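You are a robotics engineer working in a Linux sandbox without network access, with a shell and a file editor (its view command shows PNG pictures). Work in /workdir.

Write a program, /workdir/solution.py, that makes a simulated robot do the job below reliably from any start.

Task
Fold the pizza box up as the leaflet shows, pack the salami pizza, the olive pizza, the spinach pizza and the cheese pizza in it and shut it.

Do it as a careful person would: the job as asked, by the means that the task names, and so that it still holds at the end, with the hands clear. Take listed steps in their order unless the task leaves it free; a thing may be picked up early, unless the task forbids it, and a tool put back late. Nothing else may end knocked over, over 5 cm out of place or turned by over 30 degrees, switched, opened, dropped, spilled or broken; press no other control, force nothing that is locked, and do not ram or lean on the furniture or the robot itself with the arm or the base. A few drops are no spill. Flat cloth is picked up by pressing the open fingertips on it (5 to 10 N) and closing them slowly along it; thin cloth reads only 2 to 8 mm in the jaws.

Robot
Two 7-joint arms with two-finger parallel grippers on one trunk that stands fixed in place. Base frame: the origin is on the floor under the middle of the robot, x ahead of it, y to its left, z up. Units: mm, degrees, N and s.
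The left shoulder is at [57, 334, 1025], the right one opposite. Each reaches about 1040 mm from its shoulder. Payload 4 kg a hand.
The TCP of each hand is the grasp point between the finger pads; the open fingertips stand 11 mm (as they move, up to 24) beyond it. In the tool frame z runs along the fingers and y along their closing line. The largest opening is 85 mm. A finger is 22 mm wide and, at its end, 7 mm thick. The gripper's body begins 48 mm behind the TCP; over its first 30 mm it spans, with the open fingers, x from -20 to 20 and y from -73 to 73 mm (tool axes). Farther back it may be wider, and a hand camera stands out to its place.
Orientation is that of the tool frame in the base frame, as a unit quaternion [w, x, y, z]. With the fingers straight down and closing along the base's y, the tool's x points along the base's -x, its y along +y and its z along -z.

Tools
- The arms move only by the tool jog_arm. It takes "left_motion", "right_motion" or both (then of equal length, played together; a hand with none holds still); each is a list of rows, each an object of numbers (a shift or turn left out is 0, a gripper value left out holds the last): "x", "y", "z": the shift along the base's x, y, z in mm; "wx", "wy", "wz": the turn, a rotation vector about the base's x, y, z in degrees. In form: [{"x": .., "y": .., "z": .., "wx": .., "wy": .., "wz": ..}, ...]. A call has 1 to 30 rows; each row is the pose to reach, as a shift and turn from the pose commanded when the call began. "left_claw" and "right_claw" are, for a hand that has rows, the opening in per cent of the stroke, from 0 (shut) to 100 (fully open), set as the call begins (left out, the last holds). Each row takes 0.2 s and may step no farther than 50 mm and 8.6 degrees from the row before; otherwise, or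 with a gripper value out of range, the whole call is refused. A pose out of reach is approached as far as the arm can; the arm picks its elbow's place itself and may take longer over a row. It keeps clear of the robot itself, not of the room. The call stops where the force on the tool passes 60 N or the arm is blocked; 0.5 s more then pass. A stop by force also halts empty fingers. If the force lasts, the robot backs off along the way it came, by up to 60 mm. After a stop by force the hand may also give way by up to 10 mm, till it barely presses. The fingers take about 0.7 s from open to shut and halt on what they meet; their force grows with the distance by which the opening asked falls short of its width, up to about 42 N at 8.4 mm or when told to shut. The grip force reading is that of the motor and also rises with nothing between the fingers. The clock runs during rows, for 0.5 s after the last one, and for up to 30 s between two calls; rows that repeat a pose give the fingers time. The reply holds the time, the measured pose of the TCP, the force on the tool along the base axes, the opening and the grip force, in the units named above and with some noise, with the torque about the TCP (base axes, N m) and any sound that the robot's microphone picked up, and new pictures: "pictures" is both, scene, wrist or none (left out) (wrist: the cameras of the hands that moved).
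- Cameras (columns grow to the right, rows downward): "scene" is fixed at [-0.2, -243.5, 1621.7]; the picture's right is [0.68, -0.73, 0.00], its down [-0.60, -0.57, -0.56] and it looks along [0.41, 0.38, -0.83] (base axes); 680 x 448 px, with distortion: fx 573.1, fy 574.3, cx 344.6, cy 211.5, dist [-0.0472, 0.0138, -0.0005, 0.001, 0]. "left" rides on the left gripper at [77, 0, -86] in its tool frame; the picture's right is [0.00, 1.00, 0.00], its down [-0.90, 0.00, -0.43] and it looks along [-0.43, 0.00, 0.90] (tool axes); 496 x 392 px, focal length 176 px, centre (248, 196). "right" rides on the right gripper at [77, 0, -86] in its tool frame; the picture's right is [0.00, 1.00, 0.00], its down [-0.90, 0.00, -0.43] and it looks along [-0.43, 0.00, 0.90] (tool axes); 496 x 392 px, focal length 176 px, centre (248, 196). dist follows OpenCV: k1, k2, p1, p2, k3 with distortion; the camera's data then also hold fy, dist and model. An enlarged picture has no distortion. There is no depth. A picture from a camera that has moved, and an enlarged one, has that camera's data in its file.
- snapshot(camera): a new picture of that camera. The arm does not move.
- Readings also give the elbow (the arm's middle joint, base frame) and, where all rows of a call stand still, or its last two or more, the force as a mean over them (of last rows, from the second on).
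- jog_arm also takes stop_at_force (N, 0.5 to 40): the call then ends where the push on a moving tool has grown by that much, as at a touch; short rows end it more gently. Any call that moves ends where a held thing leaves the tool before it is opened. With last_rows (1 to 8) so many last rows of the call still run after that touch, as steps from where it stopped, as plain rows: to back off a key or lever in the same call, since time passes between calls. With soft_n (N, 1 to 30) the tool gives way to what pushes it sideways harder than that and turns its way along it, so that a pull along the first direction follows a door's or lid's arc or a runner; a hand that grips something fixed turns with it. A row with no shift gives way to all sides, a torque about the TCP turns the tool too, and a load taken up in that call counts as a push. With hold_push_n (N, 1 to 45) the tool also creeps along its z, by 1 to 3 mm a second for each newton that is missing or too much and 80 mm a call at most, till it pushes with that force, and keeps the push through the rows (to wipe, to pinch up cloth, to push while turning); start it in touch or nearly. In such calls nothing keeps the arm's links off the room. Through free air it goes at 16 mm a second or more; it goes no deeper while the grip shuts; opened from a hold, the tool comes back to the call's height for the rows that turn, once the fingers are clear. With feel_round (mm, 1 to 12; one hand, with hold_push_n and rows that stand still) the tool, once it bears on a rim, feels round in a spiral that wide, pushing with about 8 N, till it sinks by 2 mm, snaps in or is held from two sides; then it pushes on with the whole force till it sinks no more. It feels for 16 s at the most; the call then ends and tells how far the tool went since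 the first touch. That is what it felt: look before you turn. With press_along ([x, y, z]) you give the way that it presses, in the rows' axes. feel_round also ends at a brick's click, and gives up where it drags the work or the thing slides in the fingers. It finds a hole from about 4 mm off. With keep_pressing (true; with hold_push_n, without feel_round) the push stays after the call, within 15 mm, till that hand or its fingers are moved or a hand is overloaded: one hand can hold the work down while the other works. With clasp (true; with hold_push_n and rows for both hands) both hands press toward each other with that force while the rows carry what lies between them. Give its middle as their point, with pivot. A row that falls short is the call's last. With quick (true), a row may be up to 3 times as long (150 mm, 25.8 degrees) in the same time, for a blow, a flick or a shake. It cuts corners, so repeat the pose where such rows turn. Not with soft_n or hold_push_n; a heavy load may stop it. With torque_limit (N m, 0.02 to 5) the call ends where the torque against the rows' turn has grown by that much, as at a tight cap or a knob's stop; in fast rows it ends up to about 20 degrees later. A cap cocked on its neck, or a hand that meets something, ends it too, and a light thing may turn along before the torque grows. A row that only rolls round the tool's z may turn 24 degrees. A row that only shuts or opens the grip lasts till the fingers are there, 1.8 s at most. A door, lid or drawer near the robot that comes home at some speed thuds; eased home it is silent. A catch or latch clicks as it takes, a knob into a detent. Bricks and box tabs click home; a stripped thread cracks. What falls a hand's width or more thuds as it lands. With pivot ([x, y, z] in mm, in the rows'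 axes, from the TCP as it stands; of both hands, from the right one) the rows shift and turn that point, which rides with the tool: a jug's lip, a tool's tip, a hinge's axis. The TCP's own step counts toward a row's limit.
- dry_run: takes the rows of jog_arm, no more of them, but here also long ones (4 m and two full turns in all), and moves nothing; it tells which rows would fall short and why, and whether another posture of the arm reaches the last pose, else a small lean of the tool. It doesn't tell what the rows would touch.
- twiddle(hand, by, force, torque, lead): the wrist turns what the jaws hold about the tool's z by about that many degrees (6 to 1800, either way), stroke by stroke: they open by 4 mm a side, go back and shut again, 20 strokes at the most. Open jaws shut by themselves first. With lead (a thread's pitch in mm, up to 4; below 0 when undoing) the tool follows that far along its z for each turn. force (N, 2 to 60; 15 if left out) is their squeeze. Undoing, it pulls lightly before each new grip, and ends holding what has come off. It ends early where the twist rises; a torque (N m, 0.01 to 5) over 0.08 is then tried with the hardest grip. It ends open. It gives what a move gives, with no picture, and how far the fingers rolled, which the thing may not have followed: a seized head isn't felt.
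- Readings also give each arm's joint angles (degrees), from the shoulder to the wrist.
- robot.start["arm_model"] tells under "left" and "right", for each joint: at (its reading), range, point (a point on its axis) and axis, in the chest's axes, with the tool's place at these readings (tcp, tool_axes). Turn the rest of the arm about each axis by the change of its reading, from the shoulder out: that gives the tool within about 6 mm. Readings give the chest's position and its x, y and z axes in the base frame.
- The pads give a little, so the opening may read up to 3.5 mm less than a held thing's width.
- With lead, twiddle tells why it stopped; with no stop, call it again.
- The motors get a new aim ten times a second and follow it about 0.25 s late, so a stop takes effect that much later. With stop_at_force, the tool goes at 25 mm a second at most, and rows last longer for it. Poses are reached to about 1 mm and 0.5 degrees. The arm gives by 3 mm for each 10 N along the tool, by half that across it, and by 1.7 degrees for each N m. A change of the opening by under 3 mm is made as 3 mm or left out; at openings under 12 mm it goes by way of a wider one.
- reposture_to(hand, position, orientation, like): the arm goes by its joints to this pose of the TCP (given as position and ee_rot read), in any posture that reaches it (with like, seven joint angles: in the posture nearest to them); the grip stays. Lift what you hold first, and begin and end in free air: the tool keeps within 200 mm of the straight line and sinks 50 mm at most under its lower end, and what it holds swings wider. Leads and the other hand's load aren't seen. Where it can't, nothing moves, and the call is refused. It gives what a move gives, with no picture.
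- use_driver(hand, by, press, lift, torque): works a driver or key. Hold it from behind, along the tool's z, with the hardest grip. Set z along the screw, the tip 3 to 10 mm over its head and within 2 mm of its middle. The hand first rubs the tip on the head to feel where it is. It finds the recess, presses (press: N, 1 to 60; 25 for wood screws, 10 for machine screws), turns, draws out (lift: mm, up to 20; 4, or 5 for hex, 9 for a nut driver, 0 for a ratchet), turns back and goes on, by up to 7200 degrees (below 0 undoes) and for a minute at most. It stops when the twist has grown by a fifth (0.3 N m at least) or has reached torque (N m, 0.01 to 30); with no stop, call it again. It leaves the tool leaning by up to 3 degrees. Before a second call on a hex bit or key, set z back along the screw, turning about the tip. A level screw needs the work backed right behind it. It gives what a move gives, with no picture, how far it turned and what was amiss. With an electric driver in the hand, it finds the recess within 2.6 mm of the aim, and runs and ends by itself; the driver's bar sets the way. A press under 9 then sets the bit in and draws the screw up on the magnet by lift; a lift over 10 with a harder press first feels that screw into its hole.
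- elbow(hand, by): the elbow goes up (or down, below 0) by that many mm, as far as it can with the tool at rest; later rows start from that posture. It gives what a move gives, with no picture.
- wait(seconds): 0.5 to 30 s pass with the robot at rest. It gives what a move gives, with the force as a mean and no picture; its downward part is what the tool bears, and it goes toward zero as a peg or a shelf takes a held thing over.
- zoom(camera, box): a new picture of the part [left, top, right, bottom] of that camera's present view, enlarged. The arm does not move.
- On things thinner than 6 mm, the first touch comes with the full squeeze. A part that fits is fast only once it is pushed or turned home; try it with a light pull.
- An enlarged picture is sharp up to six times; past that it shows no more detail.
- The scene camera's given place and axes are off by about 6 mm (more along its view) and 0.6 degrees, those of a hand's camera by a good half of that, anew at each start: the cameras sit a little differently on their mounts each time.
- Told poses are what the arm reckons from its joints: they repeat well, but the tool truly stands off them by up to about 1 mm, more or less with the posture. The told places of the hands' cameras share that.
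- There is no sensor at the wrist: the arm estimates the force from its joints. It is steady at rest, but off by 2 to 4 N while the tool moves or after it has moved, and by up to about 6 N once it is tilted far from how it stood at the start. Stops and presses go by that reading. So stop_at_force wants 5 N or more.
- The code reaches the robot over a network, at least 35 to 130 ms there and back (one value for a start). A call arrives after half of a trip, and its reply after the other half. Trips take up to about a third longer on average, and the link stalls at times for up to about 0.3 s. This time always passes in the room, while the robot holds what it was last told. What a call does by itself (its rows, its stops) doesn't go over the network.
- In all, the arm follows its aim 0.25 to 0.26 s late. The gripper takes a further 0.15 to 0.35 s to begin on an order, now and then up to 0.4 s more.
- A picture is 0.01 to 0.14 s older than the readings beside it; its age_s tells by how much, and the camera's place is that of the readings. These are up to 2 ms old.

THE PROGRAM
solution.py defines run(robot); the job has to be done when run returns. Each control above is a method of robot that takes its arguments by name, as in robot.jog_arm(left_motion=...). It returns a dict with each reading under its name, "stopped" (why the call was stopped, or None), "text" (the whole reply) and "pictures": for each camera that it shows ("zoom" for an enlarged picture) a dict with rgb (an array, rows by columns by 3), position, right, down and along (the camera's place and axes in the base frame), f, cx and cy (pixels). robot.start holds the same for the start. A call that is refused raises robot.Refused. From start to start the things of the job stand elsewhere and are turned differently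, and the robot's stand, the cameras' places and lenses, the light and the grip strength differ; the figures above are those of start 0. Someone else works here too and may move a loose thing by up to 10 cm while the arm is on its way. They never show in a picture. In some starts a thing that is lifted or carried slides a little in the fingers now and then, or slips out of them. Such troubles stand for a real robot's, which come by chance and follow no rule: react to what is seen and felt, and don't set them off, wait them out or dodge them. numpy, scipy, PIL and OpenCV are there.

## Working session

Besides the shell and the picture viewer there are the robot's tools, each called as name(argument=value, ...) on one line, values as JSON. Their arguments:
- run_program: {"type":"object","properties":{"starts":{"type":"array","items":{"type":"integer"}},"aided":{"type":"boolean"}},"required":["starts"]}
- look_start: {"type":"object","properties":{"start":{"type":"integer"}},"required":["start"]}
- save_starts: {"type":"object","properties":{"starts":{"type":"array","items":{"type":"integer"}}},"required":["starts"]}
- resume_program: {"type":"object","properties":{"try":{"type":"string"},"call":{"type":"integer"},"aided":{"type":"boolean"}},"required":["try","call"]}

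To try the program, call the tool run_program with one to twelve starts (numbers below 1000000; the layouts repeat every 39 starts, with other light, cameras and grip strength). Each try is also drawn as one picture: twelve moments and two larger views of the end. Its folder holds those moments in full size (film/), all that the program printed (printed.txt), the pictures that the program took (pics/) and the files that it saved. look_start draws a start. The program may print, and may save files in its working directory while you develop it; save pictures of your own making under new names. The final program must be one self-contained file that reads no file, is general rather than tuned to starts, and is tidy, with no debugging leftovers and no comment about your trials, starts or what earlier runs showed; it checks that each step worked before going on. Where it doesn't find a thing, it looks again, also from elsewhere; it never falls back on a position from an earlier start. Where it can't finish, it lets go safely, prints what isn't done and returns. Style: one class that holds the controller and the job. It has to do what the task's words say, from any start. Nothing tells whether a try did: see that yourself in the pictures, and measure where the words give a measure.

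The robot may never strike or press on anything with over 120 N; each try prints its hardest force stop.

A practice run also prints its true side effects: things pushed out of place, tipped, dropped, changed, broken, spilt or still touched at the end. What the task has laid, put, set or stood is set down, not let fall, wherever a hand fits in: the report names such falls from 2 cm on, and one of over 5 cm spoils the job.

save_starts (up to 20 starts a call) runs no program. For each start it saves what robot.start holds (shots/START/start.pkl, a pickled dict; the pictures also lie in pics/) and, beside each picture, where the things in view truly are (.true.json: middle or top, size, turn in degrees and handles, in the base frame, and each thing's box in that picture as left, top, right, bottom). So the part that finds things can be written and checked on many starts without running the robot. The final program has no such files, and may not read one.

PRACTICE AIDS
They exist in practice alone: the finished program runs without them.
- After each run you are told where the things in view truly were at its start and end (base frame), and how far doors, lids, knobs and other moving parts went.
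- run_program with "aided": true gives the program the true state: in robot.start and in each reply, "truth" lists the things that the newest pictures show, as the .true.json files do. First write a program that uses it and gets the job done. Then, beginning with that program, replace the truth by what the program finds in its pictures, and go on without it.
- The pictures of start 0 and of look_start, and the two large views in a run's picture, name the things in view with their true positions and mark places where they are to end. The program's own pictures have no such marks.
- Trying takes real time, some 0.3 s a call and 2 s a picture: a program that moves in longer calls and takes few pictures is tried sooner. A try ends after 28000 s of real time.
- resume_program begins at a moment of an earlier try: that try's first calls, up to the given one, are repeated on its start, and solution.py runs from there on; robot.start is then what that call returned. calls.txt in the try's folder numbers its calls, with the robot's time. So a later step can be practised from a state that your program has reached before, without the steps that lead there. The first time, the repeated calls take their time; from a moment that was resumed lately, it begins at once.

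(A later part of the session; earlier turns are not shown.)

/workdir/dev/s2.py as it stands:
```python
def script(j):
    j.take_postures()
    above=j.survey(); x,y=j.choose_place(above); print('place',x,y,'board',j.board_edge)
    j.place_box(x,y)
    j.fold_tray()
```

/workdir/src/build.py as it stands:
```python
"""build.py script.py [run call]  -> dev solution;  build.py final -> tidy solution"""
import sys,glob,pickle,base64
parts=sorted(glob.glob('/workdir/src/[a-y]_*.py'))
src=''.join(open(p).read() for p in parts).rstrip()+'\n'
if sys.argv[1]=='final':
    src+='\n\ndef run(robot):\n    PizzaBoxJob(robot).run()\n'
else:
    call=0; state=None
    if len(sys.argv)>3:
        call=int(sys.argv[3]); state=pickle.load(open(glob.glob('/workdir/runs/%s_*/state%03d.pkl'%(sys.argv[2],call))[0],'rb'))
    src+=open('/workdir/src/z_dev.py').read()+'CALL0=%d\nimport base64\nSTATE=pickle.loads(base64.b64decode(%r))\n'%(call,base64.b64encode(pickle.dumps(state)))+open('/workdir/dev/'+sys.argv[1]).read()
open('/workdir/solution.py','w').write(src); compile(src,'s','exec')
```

```bash
cd /workdir
cut -c1-190 runs/038_start9/log.txt | head -36
```

```text
#1 1s take_postures L [ 419.8  344.4 1059.9   -0.1    0.3   -0. ] F[ 0.6 -0.3  0.5] o85.2 g0  
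#2 2s take_postures R [ 420.  -573.6 1060.1   -0.1    0.1   -0. ] F[ 0.9 -0.4 -1.8] o85.2 g0  
#6 34s find_blank L [ 350.2  279.9 1000.1   25.1   -0.1   -0. ] F[ 1.3 -0.6  0. ] o85.2 g0 R [ 350.5 -129.8  999.8  -10.1    0.1   -0. ] F[ 0.2 -1.2 -2.8] o85.2 g0  
#10 43s survey L [-60.3 230.6 189.2 159.8   0.    0.1] F[ 0.  -1.3 -1.5] o85.2 g0 R [ -30.1 -119.6  149.6    0.2   -0.1   -0.4] F[ 0.8 -1.3 -2.6] o85.2 g0  
#14 48s survey L [  0.8 240.4 135.1 270.2   0.1 -30.4] F[ 0.9  1.7 -1.6] o20.5 g0 R [  0.8  10.3 135.4 -90.2   0.3  30.1] F[ 0.6 -0.1 -0.6] o19.5 g0  
   E#17 calib True L[-2.8  0.8 -5.1  0.2  0.2 -0.1] R[-2.4 -1.6  1.1 -0.   0.   0. ] [477.4 305.6 737.9  -9.8] err [ 0.4 -0.4 -2.1  0.2] 
#18 51s touch_down L [ -0.7 240.2  64.8 270.1   0.2 -30.3] F[ 2.9  1.1 -1.7] o20.5 g0 R [ -0.3   9.3  65.1 -90.    0.3  30. ] F[ 1.9 -0.1 -1.6] o19.5 g0  
#19 54s touch_down L [ -0.1 240.3  10.3 270.1   0.2 -30.3] F[0.4 0.1 1.5] o20.5 g0  stopped in row 13 (left hand): touch
#20 57s touch_down R [ -0.7   9.1  10.4 -90.    0.2  30.1] F[ 1.  -1.3 -0.5] o19.5 g0  stopped in row 13 (right hand): touch
#21 59s touch_down L [ -0.  241.4   9.9 270.   -0.  -30.3] F[-4.4 -1.2 22.4] o11.5 g5 R [  0.3  10.3   9.6 -89.8   0.3  30.6] F[ -2.9 -10.4  19.7] o20.5 g2  
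   E#21 calib True L[-2.9  2.3 -6.4  0.1  0.2 -0.1] R[-2.3 -0.9 -0.8 -0.1  0.1 -0. ] [477.3 305.7 739.6  -9.9] err [-0.7 -1.3 -0.4  0.1] 
place 491.28897802447096 326.7292785759713 board 41.72927857597131
#22 62s slide L [  9.3 240.8   7.6 269.5   1.8 -30.2] F[12.   0.2 16.2] o21.7 g4 R [ -1.8  13.2   8.3 -89.9   0.4  30.9] F[-5.  -4.5 17.9] o20.8 g3  
      T: pizza box [485, 327, 741] y-5.0 t0
#23 63s lift_off L [ -0.4 239.8  30.3 270.2   0.3 -30.4] F[-0.2  0.8 -1.5] o19.5 g0 R [ -0.3   8.8  24.6 -89.8   0.3  30. ] F[-0.6  0.7 -2.4] o19.5 g0  stopped in row 3 (left hand): LEFT
      T: pizza box [486, 325, 742] y-5.0 t0
#24 65s lift_off L [  0.1 241.3 136.9 270.2   0.3 -30.4] F[ 0.4  3.2 -1.8] o19.5 g0 R [  0.1  10.3 137.7 -89.9   0.3  30.7] F[ 1.5 -0.2 -1.1] o19.5 g0  
   E#26 L [0.9]  [486.7 325.1 739.6  -5. ] err [ 0.7  0.1 -0.4  0. ] 
#27 68s place_box L [ -0.3 240.4 136.6 270.2  -0.2 -29.8] F[ 2.4  1.6 -1.6] o19.5 g0 R [ -0.6  10.6 134.6 -89.8   0.2  30. ] F[ 1.1 -1.6 -1. ] o19.5 g0  
#28 69s touch_down L [ -0.1 240.2  66.5 270.2  -0.2 -29.8] F[ 0.5  1.4 -1.5] o19.5 g0 R [ -0.3  10.5  65.7 -89.9   0.2  30. ] F[ 2.9 -1.5 -0.6] o19.5 g0  
#29 72s touch_down L [  0.2 240.9   8.5 270.2  -0.2 -29.8] F[1.1 0.9 1.2] o19.5 g0  stopped in row 14 (left hand): touch
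#30 76s touch_down R [ -0.4  10.5   8.8 -89.7   0.3  30.2] F[ 0.2 -1.3 -0.8] o19.5 g0  stopped in row 14 (right hand): touch
#31 77s touch_down L [  0.5 241.    8.  270.   -0.3 -30. ] F[-3.8 -1.9 22.4] o20.8 g3 R [ -0.   10.3   8.3 -89.6   0.3  30.8] F[-3.6 -9.5 19.2] o20.5 g2  
#32 79s slide L [  9.7 241.6   7.6 269.6   1.1 -29.4] F[11.7 -0.3 17.5] o21.7 g5 R [ -1.3  13.    7.9 -89.9   0.1  30.5] F[-6.1 -6.6 18.9] o20.8 g3  
      T: pizza box [488, 328, 741] y-4.0 t0
#33 81s lift_off L [ -0.2 241.   30.6 270.1  -0.5 -29.7] F[ 1.5  0.7 -1.8] o19.5 g0 R [ -1.4  10.2  23.6 -90.    0.1  29.8] F[-0.6 -2.4 -0.6] o19.5 g0  stopped in row 3 (left hand): LEFT
#34 83s lift_off L [  1.3 240.1 137.3 270.2  -0.1 -30. ] F[ 1.   1.2 -1.1] o19.5 g0 R [  0.5   9.7 138.4 -89.6   0.3  30.8] F[ 0.8 -1.7 -0.7] o19.5 g0  
   E#36 L [0.9]  [488.7 327.7 739.6  -3.7] err [ 0.7  0.7 -0.4  0.3] 
#37 85s place_box L [ -0.7 241.7 136.6 269.8  -0.3 -29.9] F[ 2.1  0.3 -1. ] o19.5 g0 R [  1.6   8.9 135.3 -90.2   0.1  30.2] F[ 1.9 -0.8 -0.3] o19.5 g0  
#38 86s touch_down L [ -0.8 240.9  66.5 269.8  -0.2 -30. ] F[-0.1  0.8  0.1] o19.5 g0 R [  1.9   9.2  66.3 -90.2  -0.   30.3] F[ 2.5 -1.5 -0.3] o19.5 g0  
#39 90s touch_down L [ -0.  241.1   8.7 269.8  -0.3 -29.9] F[-0.1 -0.3  1.5] o19.5 g0  stopped in row 14 (left hand): touch
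#40 93s touch_down R [  1.6   8.5   8.6 -90.2  -0.   30.3] F[ 0.6 -0.2  1.3] o19.5 g0  stopped in row 14 (right hand): touch
#41 94s touch_down L [ -0.1 241.    7.9 269.7  -0.3 -30. ] F[-4.4 -2.9 20.9] o20.5 g3 R [  2.    9.3   8.2 -90.1   0.2  30.7] F[-3.8 -7.7 20. ] o20.5 g3  
#42 97s slide L [  8.7 242.1   7.6 269.4   1.2 -29.6] F[ 9.3  0.5 15.7] o21.7 g4 R [  0.3  11.2   8.1 -90.3   0.1  30.8] F[-6.1 -7.7 20.1] o20.8 g3  
#43 98s lift_off L [ -0.1 241.1  30.9 269.9  -0.3 -29.8] F[ 1.5  0.3 -0.9] o19.5 g0 R [  0.9   8.3  25.2 -90.2   0.1  30.1] F[ 2.4 -1.2 -1. ] o19.5 g0  stopped in row 3 (left hand): LEFT
#44 100s lift_off L [  0.1 240.6 137.  270.   -0.2 -30. ] F[ 0.4  1.4 -1.5] o19.5 g0 R [  1.6   9.3 138.3 -90.3   0.1  30.8] F[ 0.3 -0.4 -1.3] o19.5 g0  
```

```bash
cd /workdir && wc -l src/*.py dev/*.py && cat src/a_head.py src/b_motion.py
```

```text
   60 src/a_head.py
  172 src/b_motion.py
   12 src/build.py
  185 src/c_vision.py
  124 src/d_survey.py
   77 src/e_track.py
  182 src/f_fold.py
   80 src/z_dev.py
  108 dev/core.py
    3 dev/e1.py
   10 dev/e2.py
  144 dev/ops.py
   10 dev/s1.py
    5 dev/s2.py
   14 dev/sheet.py
 1186 total
"""Folds a pizza box blank, packs four pizzas in it and shuts it.

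Box frame: the origin is on the table under the middle of the base panel, v runs toward
the lid, u across the blank (away from the robot) and w up. Units: mm, degrees, N, s.

A stance is [x, y, z, yaw, lean x, lean y]: the place of the shut fingertips, the turn of
the hand about its fingers and the way that the fingers lean from straight down.
"""
import contextlib
import re

import cv2
import numpy as np
from scipy.spatial.transform import Rotation

HANDS = ("left", "right")
DOWN = Rotation.from_quat([0, 1, 0, 0])
TIP = 24.0  # from the TCP to the end of the shut fingers
WRIST = 334.0  # from the end of the shut fingers to the wrist
CARD = 3.0
WORK_YAW = {"left": 270, "right": -90}  # fingers close along u, cameras on the lid's side
WORK_LEAN = {"left": -1, "right": 1}  # each hand leans in along v from its own side
OTHER = {"left": "right", "right": "left"}
POSTURES = {"left": ((350, 280, 1000, 25, 0, 0), [-40, 20, -55, 108, 17, 72, 135]),
            "right": ((350, -130, 1000, -10, 0, 0), [-5, 20, -55, 100, 17, 72, 120])}
DRAG_SPOTS = {"left": (0, 250), "right": (0, 0)}

# The blank. Name: (parent, a point on the crease, way from the crease, convex outline).
SIDE = [(91.5, -93.2), (139.6, -93.2), (139.6, 93.2), (91.5, 93.2)]
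FRONT_EAR = [(94.6, -93.2), (137.6, -93.2), (137.6, -132), (128, -152), (94.6, -152)]
BACK_EAR = [(94.6, 93.2), (137.6, 93.2), (137.6, 128), (128, 148), (94.6, 148)]
WING = [(87.4, 151), (97, 155), (108, 165), (118, 178), (127.2, 195), (127.2, 306), (87.4, 321)]
MIRROR = np.array([-1, 1])
PANELS = {
    "base": (None, (0, 0), (0, 1), [(-91.5, -96.6), (91.5, -96.6), (91.5, 96.6), (-91.5, 96.6)]),
    "near side": ("base", (-91.5, 0), (-1, 0), MIRROR * SIDE),
    "far side": ("base", (91.5, 0), (1, 0), SIDE),
    "near front ear": ("near side", (0, -93.2), (0, -1), MIRROR * FRONT_EAR),
    "far front ear": ("far side", (0, -93.2), (0, -1), FRONT_EAR),
    "near back ear": ("near side", (0, 93.2), (0, 1), MIRROR * BACK_EAR),
    "far back ear": ("far side", (0, 93.2), (0, 1), BACK_EAR),
    "front wall": ("base", (0, -96.6), (0, -1), [(-93, -96.6), (93, -96.6), (93, -144.7), (-93, -144.7)]),
    "wall top": ("front wall", (0, -144.7), (0, -1), [(-88, -144.7), (88, -144.7), (88, -151.3), (-88, -151.3)]),
    "inner wall": ("wall top", (0, -151.3), (0, -1), [(-88, -151.3), (88, -151.3), (85.5, -197), (-85.5, -197)]),
    "near tab": ("inner wall", (0, -197), (0, -1), [(-67, -197), (-33, -197), (-34, -200), (-66, -200)]),
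    "far tab": ("inner wall", (0, -197), (0, -1), [(67, -197), (33, -197), (34, -200), (66, -200)]),
    "back wall": ("base", (0, 96.6), (0, 1), [(-91.5, 96.6), (91.5, 96.6), (91.5, 144.7), (-91.5, 144.7)]),
    "lid": ("back wall", (0, 144.7), (0, 1), [(-87.4, 144.7), (87.4, 144.7), (87.4, 328), (-87.4, 328)]),
    "near wing": ("lid", (-87.4, 0), (-1, 0), MIRROR * WING),
    "far wing": ("lid", (87.4, 0), (1, 0), WING),
    "flap": ("lid", (0, 328), (0, 1), [(-82, 328), (82, 328), (71, 368), (-71, 368)]),
}

# Places in the estimate: the box's pose, its fold angles and the hand cameras' mounting errors.
X, Y, Z, YAW = range(4)
FOLD = {name: 4 + i for i, name in enumerate(PANELS)}
MOUNT = {hand: slice(4 + len(PANELS) + 6 * i, 10 + len(PANELS) + 6 * i) for i, hand in enumerate(HANDS)}


class PizzaBoxJob:
    # ---------------------------------------------------------------- the arms

    def __init__(self, robot):
        self.robot = robot
        self.reply = robot.start
        self.rims = self.trace_rims()
        self.estimate = np.zeros(MOUNT["right"].stop)
        self.holder = None
        self.clicks = 0
        self.aim = {hand: np.zeros(6) for hand in HANDS}
        for hand in HANDS:
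            self.aim[hand] = self.stance(hand)

    @staticmethod
    def direction(angle):
        return np.array([np.cos(np.radians(angle)), np.sin(np.radians(angle))])

    @staticmethod
    def orientation(stance):
        lean = Rotation.from_rotvec([stance[5], -stance[4], 0], degrees=True)
        return lean * Rotation.from_euler("z", stance[3], degrees=True) * DOWN

    @staticmethod
    def shortening(opening):
        """How far the fingertips stand back from where they are when shut."""
        return np.interp(opening, [0, 20, 42, 65, 85], [0, 0.3, 2.4, 6.8, 13])

    def tcp(self, stance):
        return stance[:3] - self.orientation(stance).apply([0, 0, TIP])

    def stance(self, hand):
        """The measured stance of a hand."""
        turn = Rotation.from_quat(np.roll(self.reply[hand + "_ee_rot"], -1))
        fingers = turn.apply([0, 0, 1])
        level = np.hypot(*fingers[:2])
        lean = fingers[:2] / max(level, 1e-9) * np.degrees(np.arctan2(level, -fingers[2]))
        yaw = (self.orientation([0, 0, 0, 0, *lean]).inv() * turn).as_rotvec(degrees=True)[2] * -1
        yaw += 360 * round((self.aim[hand][3] - yaw) / 360)
        return np.r_[self.reply[hand + "_position"] + fingers * TIP, yaw, lean]

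    def arm_spheres(self):
        """Spheres (middle, radius) that cover both hands and forearms."""
        for hand in HANDS:
            stance, half = self.stance(hand), self.reply[hand + "_opening"] / 2
            end = self.shortening(2 * half)
            parts = [((0, side * (half + out), -end - back), radius) for side in (-1, 1)
                     for out, back, radius in ((4, 6, 15), (5, 20, 16), (7, 34, 18), (14, 50, 22))]
            parts += [((0, side * (half / 2 + 28), -75), 26) for side in (-1, 1)]
            parts += [((0, 0, -back), radius) for back, radius in
                      ((92, 32), (130, 48), (170, 58), (215, 55), (260, 55), (300, 55), (WRIST, 62))]
            parts += [((84, 0, -128), 30), ((60, 0, -184), 55)]
            turn = self.orientation(stance)
            for place, radius in parts:
                yield stance[:3] + turn.apply(place), radius
            for middle in np.linspace(stance[:3] - turn.apply([0, 0, WRIST]), self.reply[hand + "_elbow"], 7):
                yield middle, 62

    def turn(self):
        """The matrix that turns box directions into base directions."""
        return Rotation.from_euler("z", self.estimate[YAW], degrees=True).as_matrix()

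    def at(self, u, v, w, yaw, lean=(0, 0)):
        """The stance for a place, a yaw and a lean in the box frame."""
        turn = self.turn()
        return np.r_[self.estimate[:3] + turn @ (u, v, w), yaw + self.estimate[YAW], turn[:2, :2] @ lean]

    def in_box(self, point):
        return (point[:3] - self.estimate[:3]) @ self.turn()

    def force(self, hand):
        return self.reply[hand + "_wrist_force"] @ self.turn()

    def by_corner(self, stance, opening, offset=0.0, toward=(1, 0)):
        """The stance that puts a finger's lowest corner, offset along the closing line, on that place."""
        turn = self.orientation(stance)
        side = np.sign(turn.apply([0, 1, 0]) @ self.turn() @ (*toward, 0))
        lowest = -11 * np.clip(20 * turn.apply([1, 0, 0])[2], -1, 1)
        return stance - np.r_[turn.apply([lowest, side * offset, -self.shortening(opening)]), 0, 0, 0]

    def rows(self, start, way, step):
        """Splits a way (stations by hands by stance) into rows that the arms accept."""
        found = []
        for end in way:
            change = end - start
            far = max(np.linalg.norm(change[:, :3], axis=1).max(),
                      *(np.linalg.norm(self.tcp(b) - self.tcp(a)) for a, b in zip(start, end)))
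            count = int(max(far / step, np.linalg.norm(change[:, 3:], axis=1).max() / 7.5) - 1e-6) + 1
            found += list(np.linspace(start, end, count + 1)[1:])
            start = end
        return np.array(found)

    def move_both(self, ways, openings=None, step=40, **options):
        """Takes the hands through their stances together. Tells whether a touch ended it."""
        hands = list(ways)
        count = max(map(len, ways.values()))
        way = np.array([[ways[hand][min(i, len(ways[hand]) - 1)] for hand in hands] for i in range(count)], float)
        claws = {hand + "_claw": min(opening / 0.85, 100) for hand, opening in (openings or {}).items()}
        while len(way):
            start = np.array([self.aim[hand] for hand in hands])
            way = self.rows(start, way, step)
            sent = way[:min(30, np.sum(np.cumprod(np.abs(way - start)[:, :, 3].max(1) < 160)))]
            motions = {}
            for i, hand in enumerate(hands):
                origin, back = self.tcp(start[i]), self.orientation(start[i]).inv()
                motions[hand + "_motion"] = [
                    dict(zip(("x", "y", "z", "wx", "wy", "wz"),
                             np.r_[self.tcp(row) - origin,
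                                   (self.orientation(row) * back).as_rotvec(degrees=True)].tolist()))
                    for row in sent[:, i]]
            self.reply = self.robot.jog_arm(**motions, **claws, **options)
            self.listen()
            stop = self.reply["stopped"]
            short = "out of reach" in self.reply["text"]
            row = re.search(r"stopped in row (\d+)", self.reply["text"])
            done = min(int(row.group(1)), len(sent)) if stop and row else len(sent)
            for i, hand in enumerate(hands):
                self.aim[hand] = sent[done - 1, i]
                if stop or short or "hold_push_n" in options:
                    self.aim[hand] = self.stance(hand)
            if short:
                raise RuntimeError("a stance was out of reach")
            if stop and "as much as was asked" in stop:
                return True
            if stop and "left the tool" not in stop:
                raise RuntimeError("a move was stopped: " + stop)
            way = way[done:] if not stop or done < len(way) else way[-1:]
        return False

    def move(self, hand, *way, opening=None, **options):
        return self.move_both({hand: way}, None if opening is None else {hand: opening}, **options)

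    def shift(self, hand, *offsets, **options):
        """Moves a hand by offsets in the box frame, all from where it is now."""
        turn = self.turn()
        return self.move(hand, *[self.aim[hand] + np.r_[turn @ offset, 0, 0, 0] for offset in offsets], **options)

    def press(self, hand, force, way=(0, 0, -1), rows=6, **options):
        """Lets a hand creep along a box direction till it pushes with that force."""
        self.move(hand, *[self.aim[hand]] * rows, hold_push_n=force,
                  press_along=(self.turn() @ way).tolist(), **options)

    def wait(self, seconds):
        self.reply = self.robot.wait(seconds=seconds)
        self.listen()

    def listen(self):
        self.clicks += sum(line.count("click") for line in self.reply["text"].splitlines() if "heard" in line)

    def take_postures(self):
        """Brings both arms into the posture with the elbow up and outward, which has the turns to spare."""
        for hand in HANDS:
            x, y, _, *angles = self.aim[hand]
            with contextlib.suppress(RuntimeError):
                self.move(hand, (min(x, 420), y, 1060, *angles), opening=85)
        for hand, (stance, joints) in POSTURES.items():
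            self.reply = self.robot.reposture_to(
                hand=hand, position=self.tcp(np.array(stance, float)).tolist(), like=joints,
                orientation=np.roll(self.orientation(stance).as_quat(), 1).tolist())
            self.aim[hand] = np.array(stance, float)
        self.settle(*HANDS)

    def settle(self, *hands):
        """Waits till the hands rest in free air, and aims on from where they are."""
        self.wait(0.5)
        for hand in hands:
            self.aim[hand] = self.stance(hand)

    def look(self, *hands):
        """Views from hands that stand in free air."""
        self.settle(*hands)
        return [self.make_view(hand, self.robot.snapshot(camera=hand)["pictures"][hand]) for hand in hands]
```

```bash
cd /workdir && cat src/c_vision.py src/d_survey.py
```

```text
    # ---------------------------------------------------------------- seeing the box

    def make_view(self, hand, picture):
        """A picture with its camera and with each pixel judged as card, table or neither."""
        rgb = picture["rgb"].astype(np.float32) + 1
        rows, columns = np.indices(rgb.shape[:2])
        axes = np.array([picture[key] for key in ("right", "down", "along")], float)
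        centre = np.array([picture["cx"], picture["cy"]]) - 0.5
        rays = np.dstack([columns - centre[0], rows - centre[1], np.full(rows.shape, picture["f"])]) @ axes
        rays = (rays / np.linalg.norm(rays, axis=2, keepdims=True)).astype(np.float32)
        free = np.ones(rows.shape, bool)
        for middle, radius in self.arm_spheres():
            way = (middle - picture["position"]).astype(np.float32)
            if way @ way > radius ** 2:
                free &= rays @ way < np.sqrt(way @ way - radius ** 2)
        smooth = cv2.GaussianBlur(rgb, (0, 0), 0.8)
        blue = smooth[..., 2]
        pale = blue >= np.percentile(blue[free], 88)
        white = np.median(smooth[pale & free], axis=0)
        shade = smooth / white
        tint = 1 - shade[..., 2] / shade[..., 0]
        card = free & (tint > 0.24) & (tint < 0.7) & (shade[..., 0] > 0.25)
        table = free & (tint < 0.2) & (tint > -0.15) & (shade[..., 0] > 0.4)
        return {"hand": hand, "position": np.array(picture["position"], float), "axes": axes,
                "f": picture["f"], "centre": centre, "colour": rgb / white, "free": free,
                "brown": rgb[..., 0] / white[0] - rgb[..., 2] / white[2],
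                "kind": card.astype(np.float32) - table}

    @staticmethod
    def project(view, points, estimate):
        """Pixels and depths of points in the base frame."""
        mount = estimate[MOUNT[view["hand"]]]
        seen = (points - view["position"]) @ view["axes"].T - mount[:3]
        seen = seen + np.cross(np.radians(mount[3:]), seen)
        depth = seen[..., 2]
        return seen[..., :2] / np.maximum(depth, 1)[..., None] * view["f"] + view["centre"], depth

    @staticmethod
    def sample(image, pixels):
        """The image at a two-dimensional array of pixels; zero outside of it."""
        return cv2.remap(image, pixels.astype(np.float32), None, cv2.INTER_LINEAR)

    @staticmethod
    def placements(estimate):
        """For each panel the matrix that takes its place in the flat blank to the base frame."""
        cos, sin = np.cos(np.radians(estimate)), np.sin(np.radians(estimate))
        placed = {None: np.array([[cos[YAW], -sin[YAW], 0, estimate[X]], [sin[YAW], cos[YAW], 0, estimate[Y]],
                                  [0, 0, 1, estimate[Z]], [0, 0, 0, 1]])}
        for name, (parent, crease, (du, dv), _) in PANELS.items():
            spin = np.array([[0, 0, -du], [0, 0, -dv], [du, dv, 0]])
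            fold = np.eye(4)
            fold[:3, :3] += sin[FOLD[name]] * spin + (1 - cos[FOLD[name]]) * spin @ spin
            fold[:3, 3] = (np.eye(3) - fold[:3, :3]) @ (*crease, CARD / 2)
            placed[name] = placed[parent] @ fold
        return np.array([placed[name] for name in PANELS])[:, :3]

    @staticmethod
    def trace_rims():
        """Points along both faces' edges of all panels: panel numbers, places and directions."""
        found = []
        for number, (*_, outline) in enumerate(PANELS.values()):
            for start, end in zip(np.array(outline, float), np.roll(outline, -1, axis=0)):
                length = np.linalg.norm(end - start)
                for share in np.linspace(0, 1, int(length / 4) + 2)[:-1]:
                    for w in (0, CARD):
                        found.append([number, *(start + share * (end - start)), w, 1,
                                      *(end - start) / length, 0, 0, share > 0])
        found = np.array(found)
        return {"panel": found[:, 0].astype(int), "place": found[:, 1:5], "along": found[:, 5:9],
                "straight": found[:, 9] > 0}

    def rim_points(self, estimate, chosen=slice(None), step=0.0):
        """The chosen rim points in the base frame, moved by step along their edges."""
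        places = self.rims["place"][chosen] + step * self.rims["along"][chosen]
        return np.einsum("nij,nj->ni", self.placements(estimate)[self.rims["panel"][chosen]], places)

    def draw(self, view, estimate, scale=1):
        """The silhouette that the box would have in a view."""
        pixels, depth = self.project(view, self.rim_points(estimate), estimate)
        mask = np.zeros(np.multiply(view["kind"].shape, scale), np.uint8)
        fine = np.round(((pixels + 0.5) * scale - 0.5) * 16).astype(np.int32)
        for number in range(len(PANELS)):
            corners = fine[(self.rims["panel"] == number) & (depth > 25)]
            if len(corners) > 2:
                cv2.fillConvexPoly(mask, cv2.convexHull(corners), 1, shift=4)
        return mask

    def contour(self, view, estimate):
        """The rim points on that silhouette: their numbers, pixels and outward normals."""
        pixels, depth = self.project(view, self.rim_points(estimate), estimate)
        along = self.project(view, self.rim_points(estimate, step=0.5), estimate)[0] - pixels
        normals = along[:, ::-1] * MIRROR / (np.linalg.norm(along, axis=1, keepdims=True) + 1e-9)
        ahead = pixels[:, None] + normals[:, None] * np.array([-5, -3, -0.6, 0.6, 3, 5])[:, None]
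        covered = self.sample(self.draw(view, estimate, 4), (ahead + 0.5) * 4 - 0.5) > 0
        forward = covered[:, 1:3].all(1) & ~covered[:, 3:].any(1)
        backward = covered[:, 3:5].all(1) & ~covered[:, :3].any(1)
        inside = ((pixels > 6) & (pixels < np.array(view["kind"].shape[::-1]) - 7)).all(1)
        chosen = np.flatnonzero((forward | backward) & inside & (depth > 40) & self.rims["straight"])
        if len(chosen):
            chosen = chosen[self.sample(view["free"].astype(np.uint8), ahead[chosen]).all(1)]
        return chosen, pixels[chosen], normals[chosen] * np.where(forward[chosen], 1, -1)[:, None]

    def find_edges(self, view, estimate, reach):
        """Where card turns into table within reach pixels of the silhouette."""
        chosen, pixels, normals = self.contour(view, estimate)
        if len(chosen) == 0:
            return chosen, pixels, normals, 0
        offsets = np.arange(-reach - 2.5, reach + 2.6, 0.5)
        line = pixels[:, None] + normals[:, None] * offsets[:, None]
        sideways = (normals[:, ::-1] * MIRROR)[:, None]
        brown = sum(self.sample(view["brown"], line + k * sideways) for k in (-1, 0, 1))
        kind = self.sample(view["kind"], line)
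        drop = brown[:, 3:-7] - brown[:, 7:-3]
        clean = (kind[:, :-10] > 0.5) & (kind[:, 10:] < -0.5)
        best = np.argmax(np.where(clean, drop, 0), axis=1)
        rows = np.arange(len(best))
        found = clean[rows, best] & (best > 0) & (best < drop.shape[1] - 1)
        before, peak, after = (drop[rows, np.clip(best + k, 0, drop.shape[1] - 1)] for k in (-1, 0, 1))
        found &= (peak >= before) & (peak >= after) & (peak > 0.1)
        shift = offsets[best + 5] + 0.25 * (after - before) / np.maximum(2 * peak - before - after, 1e-6)
        edges = pixels + normals * shift[:, None]
        return chosen[found], edges[found], normals[found], len(chosen)

    def fit(self, views, estimate, spread, reaches=(9, 5, 3, 3)):
        """Fits the entries that have a spread to the edges in the views.

        Gives the new estimate, its standard errors and the share of the silhouette that was met.
        """
        free = np.flatnonzero(spread)
        prior, estimate = estimate, estimate.copy()
        for reach in reaches:
            edges = [self.find_edges(view, estimate, reach) for view in views]

            def misses(trial):
                return np.concatenate([
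                    ((self.project(view, self.rim_points(trial, chosen), trial)[0] - pixels) * normals).sum(1)
                    for view, (chosen, pixels, normals, _) in zip(views, edges)])

            miss = misses(estimate)
            slopes = np.array([(misses(estimate + 0.01 * unit) - miss) * 100
                               for unit in np.eye(len(estimate))[free]]).T
            change = np.zeros(len(free))
            for scale in np.geomspace(reach, max(reach / 6, 0.5), 5):
                weighted = slopes.T / (1 + ((miss + slopes @ change) / scale) ** 2) ** 2
                information = weighted @ slopes + np.diag(spread[free] ** -2)
                change = -np.linalg.solve(information, weighted @ miss + (estimate - prior)[free] / spread[free] ** 2)
            estimate[free] += change
        errors = np.zeros(len(estimate))
        errors[free] = np.sqrt(np.diag(np.linalg.inv(information)))
        met = np.sum(np.abs(misses(estimate)) < 1.2)
        return estimate, errors, met / max(sum(edge[3] for edge in edges), 60)

    def search(self, views, estimate, span, turn):
        """The likeliest poses of the box within span and turn of the estimate, from its colour."""
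        steps = np.arange(-span, span + 1, 10.0)
        shifts = np.stack(np.meshgrid(steps, steps, [0.0]), -1).reshape(-1, 3)
        middle = estimate[:3]
        poses, scores = [], []
        for yaw in np.arange(-turn, turn + 1, 3.0):
            turned = estimate.copy()
            turned[YAW] += yaw
            score = 0
            for view in views:
                points, signs = self.probes(view, turned)
                pixels = self.project(view, shifts[:, None] + points, estimate)[0]
                score = score + self.sample(view["kind"], pixels) @ signs
            for best in np.argsort(-score)[:1]:
                poses.append(np.r_[middle + shifts[best], turned[YAW:]])
                scores.append(score[best])
        return [poses[i] for i in np.argsort(scores)[::-1][:3]]

    def probes(self, view, estimate):
        """Points that should show card (sign 1) or table (sign -1) along the box's outline."""
        points = self.rim_points(estimate)[::6]
        along = self.rim_points(estimate, step=1.0)[::6] - points
        across = np.cross(along, points - view["position"])
        flat = np.abs(across[:, 2]) < 0.9 * np.linalg.norm(across, axis=1)
        across[:, 2] *= ~flat
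        across /= np.linalg.norm(across, axis=1, keepdims=True) + 1e-9
        near = points[:, None] + across[:, None] * np.array([-16, -7, 7, 16])[:, None]
        wide = dict(view, f=view["f"] / 4, centre=view["centre"])
        covered = self.sample(self.draw(wide, estimate, 2), (self.project(wide, near, estimate)[0] + 0.5) * 2 - 0.5) > 0
        outer = (covered[:, :2].all(1) & ~covered[:, 2:].any(1)) | (covered[:, 2:].all(1) & ~covered[:, :2].any(1))
        return near[outer].reshape(-1, 3), np.where(covered[outer], 1.0, -1.0).ravel()

    # ---------------------------------------------------------------- finding and placing the blank

    def spread(self, pose=(20, 20, 0, 6), mounts=False):
        """How far each entry of the estimate is expected to be off; zero holds it fixed."""
        spread = np.zeros(len(self.estimate))
        spread[:4] = pose
        for hand in HANDS if mounts else ():
            spread[MOUNT[hand]] = 4, 4, 4, 0.4, 0.4, 0.4
        return spread

    def find_blank(self):
        """Looks for the blank from above, from one place after another."""
        for offset in ((0, 0, 0), (70, -120, 80), (20, 120, 80)):
            self.move_both({hand: [np.add(stance, (*offset, 0, 0, 0))] for hand, (stance, _) in POSTURES.items()},
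                           {hand: 85 for hand in HANDS})
            views = self.look(*HANDS)
            for level in (740, 700, 780):
                self.estimate[:4] = 440, 180, level, 0
                guesses = self.search(views, self.estimate, 220, 42)
                estimate, _, share = max((self.fit(views, guess, self.spread((30, 30, 30, 10), mounts=True))
                                          for guess in guesses), key=lambda result: result[2])
                if share > 0.6:
                    self.estimate = estimate
                    return views
        raise RuntimeError("the blank was not found")

    def calibrate(self, views, table=None):
        """Fits both cameras' mounting errors and the blank's pose to views from several sides."""
        prior = self.estimate.copy()
        prior[MOUNT["left"].start:] = 0
        if table is not None:
            prior[Z] = table
        spread = self.spread((30, 30, 30 if table is None else 0.1, 10), mounts=True)
        self.estimate = self.fit(views, prior, spread, (14, 9, 5, 3, 3))[0]
        still = self.spread((1e-3, 1e-3, 0, 1e-3))
        return all(self.fit([view], self.estimate, still, (3,))[2] > 0.6 for view in views)

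    def survey(self):
        """Finds the blank, calibrates the cameras on it and feels the table's height."""
        for _ in range(4):
            above = self.find_blank()
            self.move_both({"left": [self.at(-60, 230, 190, 160)], "right": [self.at(-30, -120, 150, 0)]})
            views = above + self.look(*HANDS)
            self.move_both({hand: [self.resting(hand, spot, 130)] for hand, spot in DRAG_SPOTS.items()},
                           {hand: 20 for hand in HANDS})
            views += self.look(*HANDS)
            if not self.calibrate(views):
                continue
            table = self.touch_down()
            if self.calibrate(views, table):
                return above
            self.lift_off()
        raise RuntimeError("the blank did not keep still for the cameras")

    def resting(self, hand, spot, w=CARD, lean=30):
        """The stance in which a hand bears on the card at a spot, leaning in from its own side."""
        return self.by_corner(self.at(*spot, w, WORK_YAW[hand], (0, lean * WORK_LEAN[hand])), 20)

    def touch_down(self):
        """Sets both hands on the card, ready to slide it. Gives the table's height as felt."""
        self.move_both({hand: [self.resting(hand, spot, 60)] for hand, spot in DRAG_SPOTS.items()})
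        for hand, spot in DRAG_SPOTS.items():
            if not self.move(hand, self.resting(hand, spot, -15), step=5, stop_at_force=8):
                raise RuntimeError("no card was felt under the %s hand" % hand)
        self.move_both({hand: [self.aim[hand]] * 4 for hand in HANDS}, hold_push_n=22, press_along=[0, 0, -1])
        return self.estimate[Z] + 0.3 + np.mean([self.stance(hand)[2] - self.resting(hand, spot)[2]
                                                 for hand, spot in DRAG_SPOTS.items()])

    def lift_off(self):
        self.move_both({hand: [self.aim[hand] + (0, 0, rise, 0, 0, 0) for rise in (25, 25, 130)] for hand in HANDS})

    def free_table(self, views, xs, ys):
        """For a grid on the table: in how many views a cell is seen, and in how many it is bare."""
        grid = np.stack(np.meshgrid(xs, ys, [self.estimate[Z]], indexing="ij"), -1)[:, :, 0]
        seen = bare = 0
        for view in views:
            pixels = self.project(view, grid, self.estimate)[0]
            box = cv2.dilate(self.draw(view, self.estimate), np.ones((7, 7), np.uint8)) > 0
            clear = self.sample((view["free"] & ~box).astype(np.float32), pixels) > 0.99
            seen, bare = seen + clear, bare + (clear & (self.sample(view["kind"], pixels) < -0.5))
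        return seen, bare

    def choose_place(self, views):
        """Where the blank is to be folded: square to the table's near edge and clear of the board."""
        x, y = self.estimate[:2]
        xs = np.arange(x - 330, x, 2.0)
        seen, bare = self.free_table(views, xs, np.arange(y - 250, y + 300, 4.0))
        table = bare.sum(1) > 0.5 * np.maximum(seen.sum(1), 10)
        if not table.any():
            raise RuntimeError("the table's edge was not found")
        x = xs[table].min() + 160
        ys = np.arange(y - 400, y - 120, 2.0)
        seen, bare = self.free_table(views, np.arange(x - 110, x + 110, 3.0), ys)
        taken = ((seen > 0) & (bare == 0)).sum(0) > 5
        self.board_edge = ys[taken].max() if taken.any() else y - 285
        return x, self.board_edge + 285

    def place_box(self, x, y):
        """Slides the box till it lies at a place. Both hands start on the card."""
        for _ in range(4):
            self.slide(x, y)
            self.locate("left")
            if np.hypot(*(self.estimate[:2] - (x, y))) < 7 and abs(self.estimate[YAW]) < 1.5:
                return
            self.move_both({hand: [self.resting(hand, spot, 130)] for hand, spot in DRAG_SPOTS.items()})
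            self.touch_down()
        self.lift_off()
        raise RuntimeError("the box would not slide into place")

    def slide(self, x, y):
        """With both hands on the card, slides the box to a place and squares it to the robot."""
        start, goal = self.estimate[:4].copy(), np.array([x, y, self.estimate[Z], 0])
        held = {hand: (self.in_box(self.aim[hand]), self.aim[hand][3] - start[YAW],
                       self.aim[hand][4:] @ self.turn()[:2, :2]) for hand in HANDS}
        ways = {hand: [] for hand in HANDS}
        for share in np.linspace(0, 1, 9)[1:]:
            self.estimate[:4] = start + (goal - start) * share
            if goal[Y] > start[Y]:
                self.estimate[Y] = start[Y] + (goal[Y] - start[Y]) * min(2 * share, 1)
            for hand, (place, yaw, lean) in held.items():
                ways[hand].append(self.at(*place, yaw, lean))
        self.move_both({hand: way + way[-1:] for hand, way in ways.items()}, step=10)
        self.lift_off()
```

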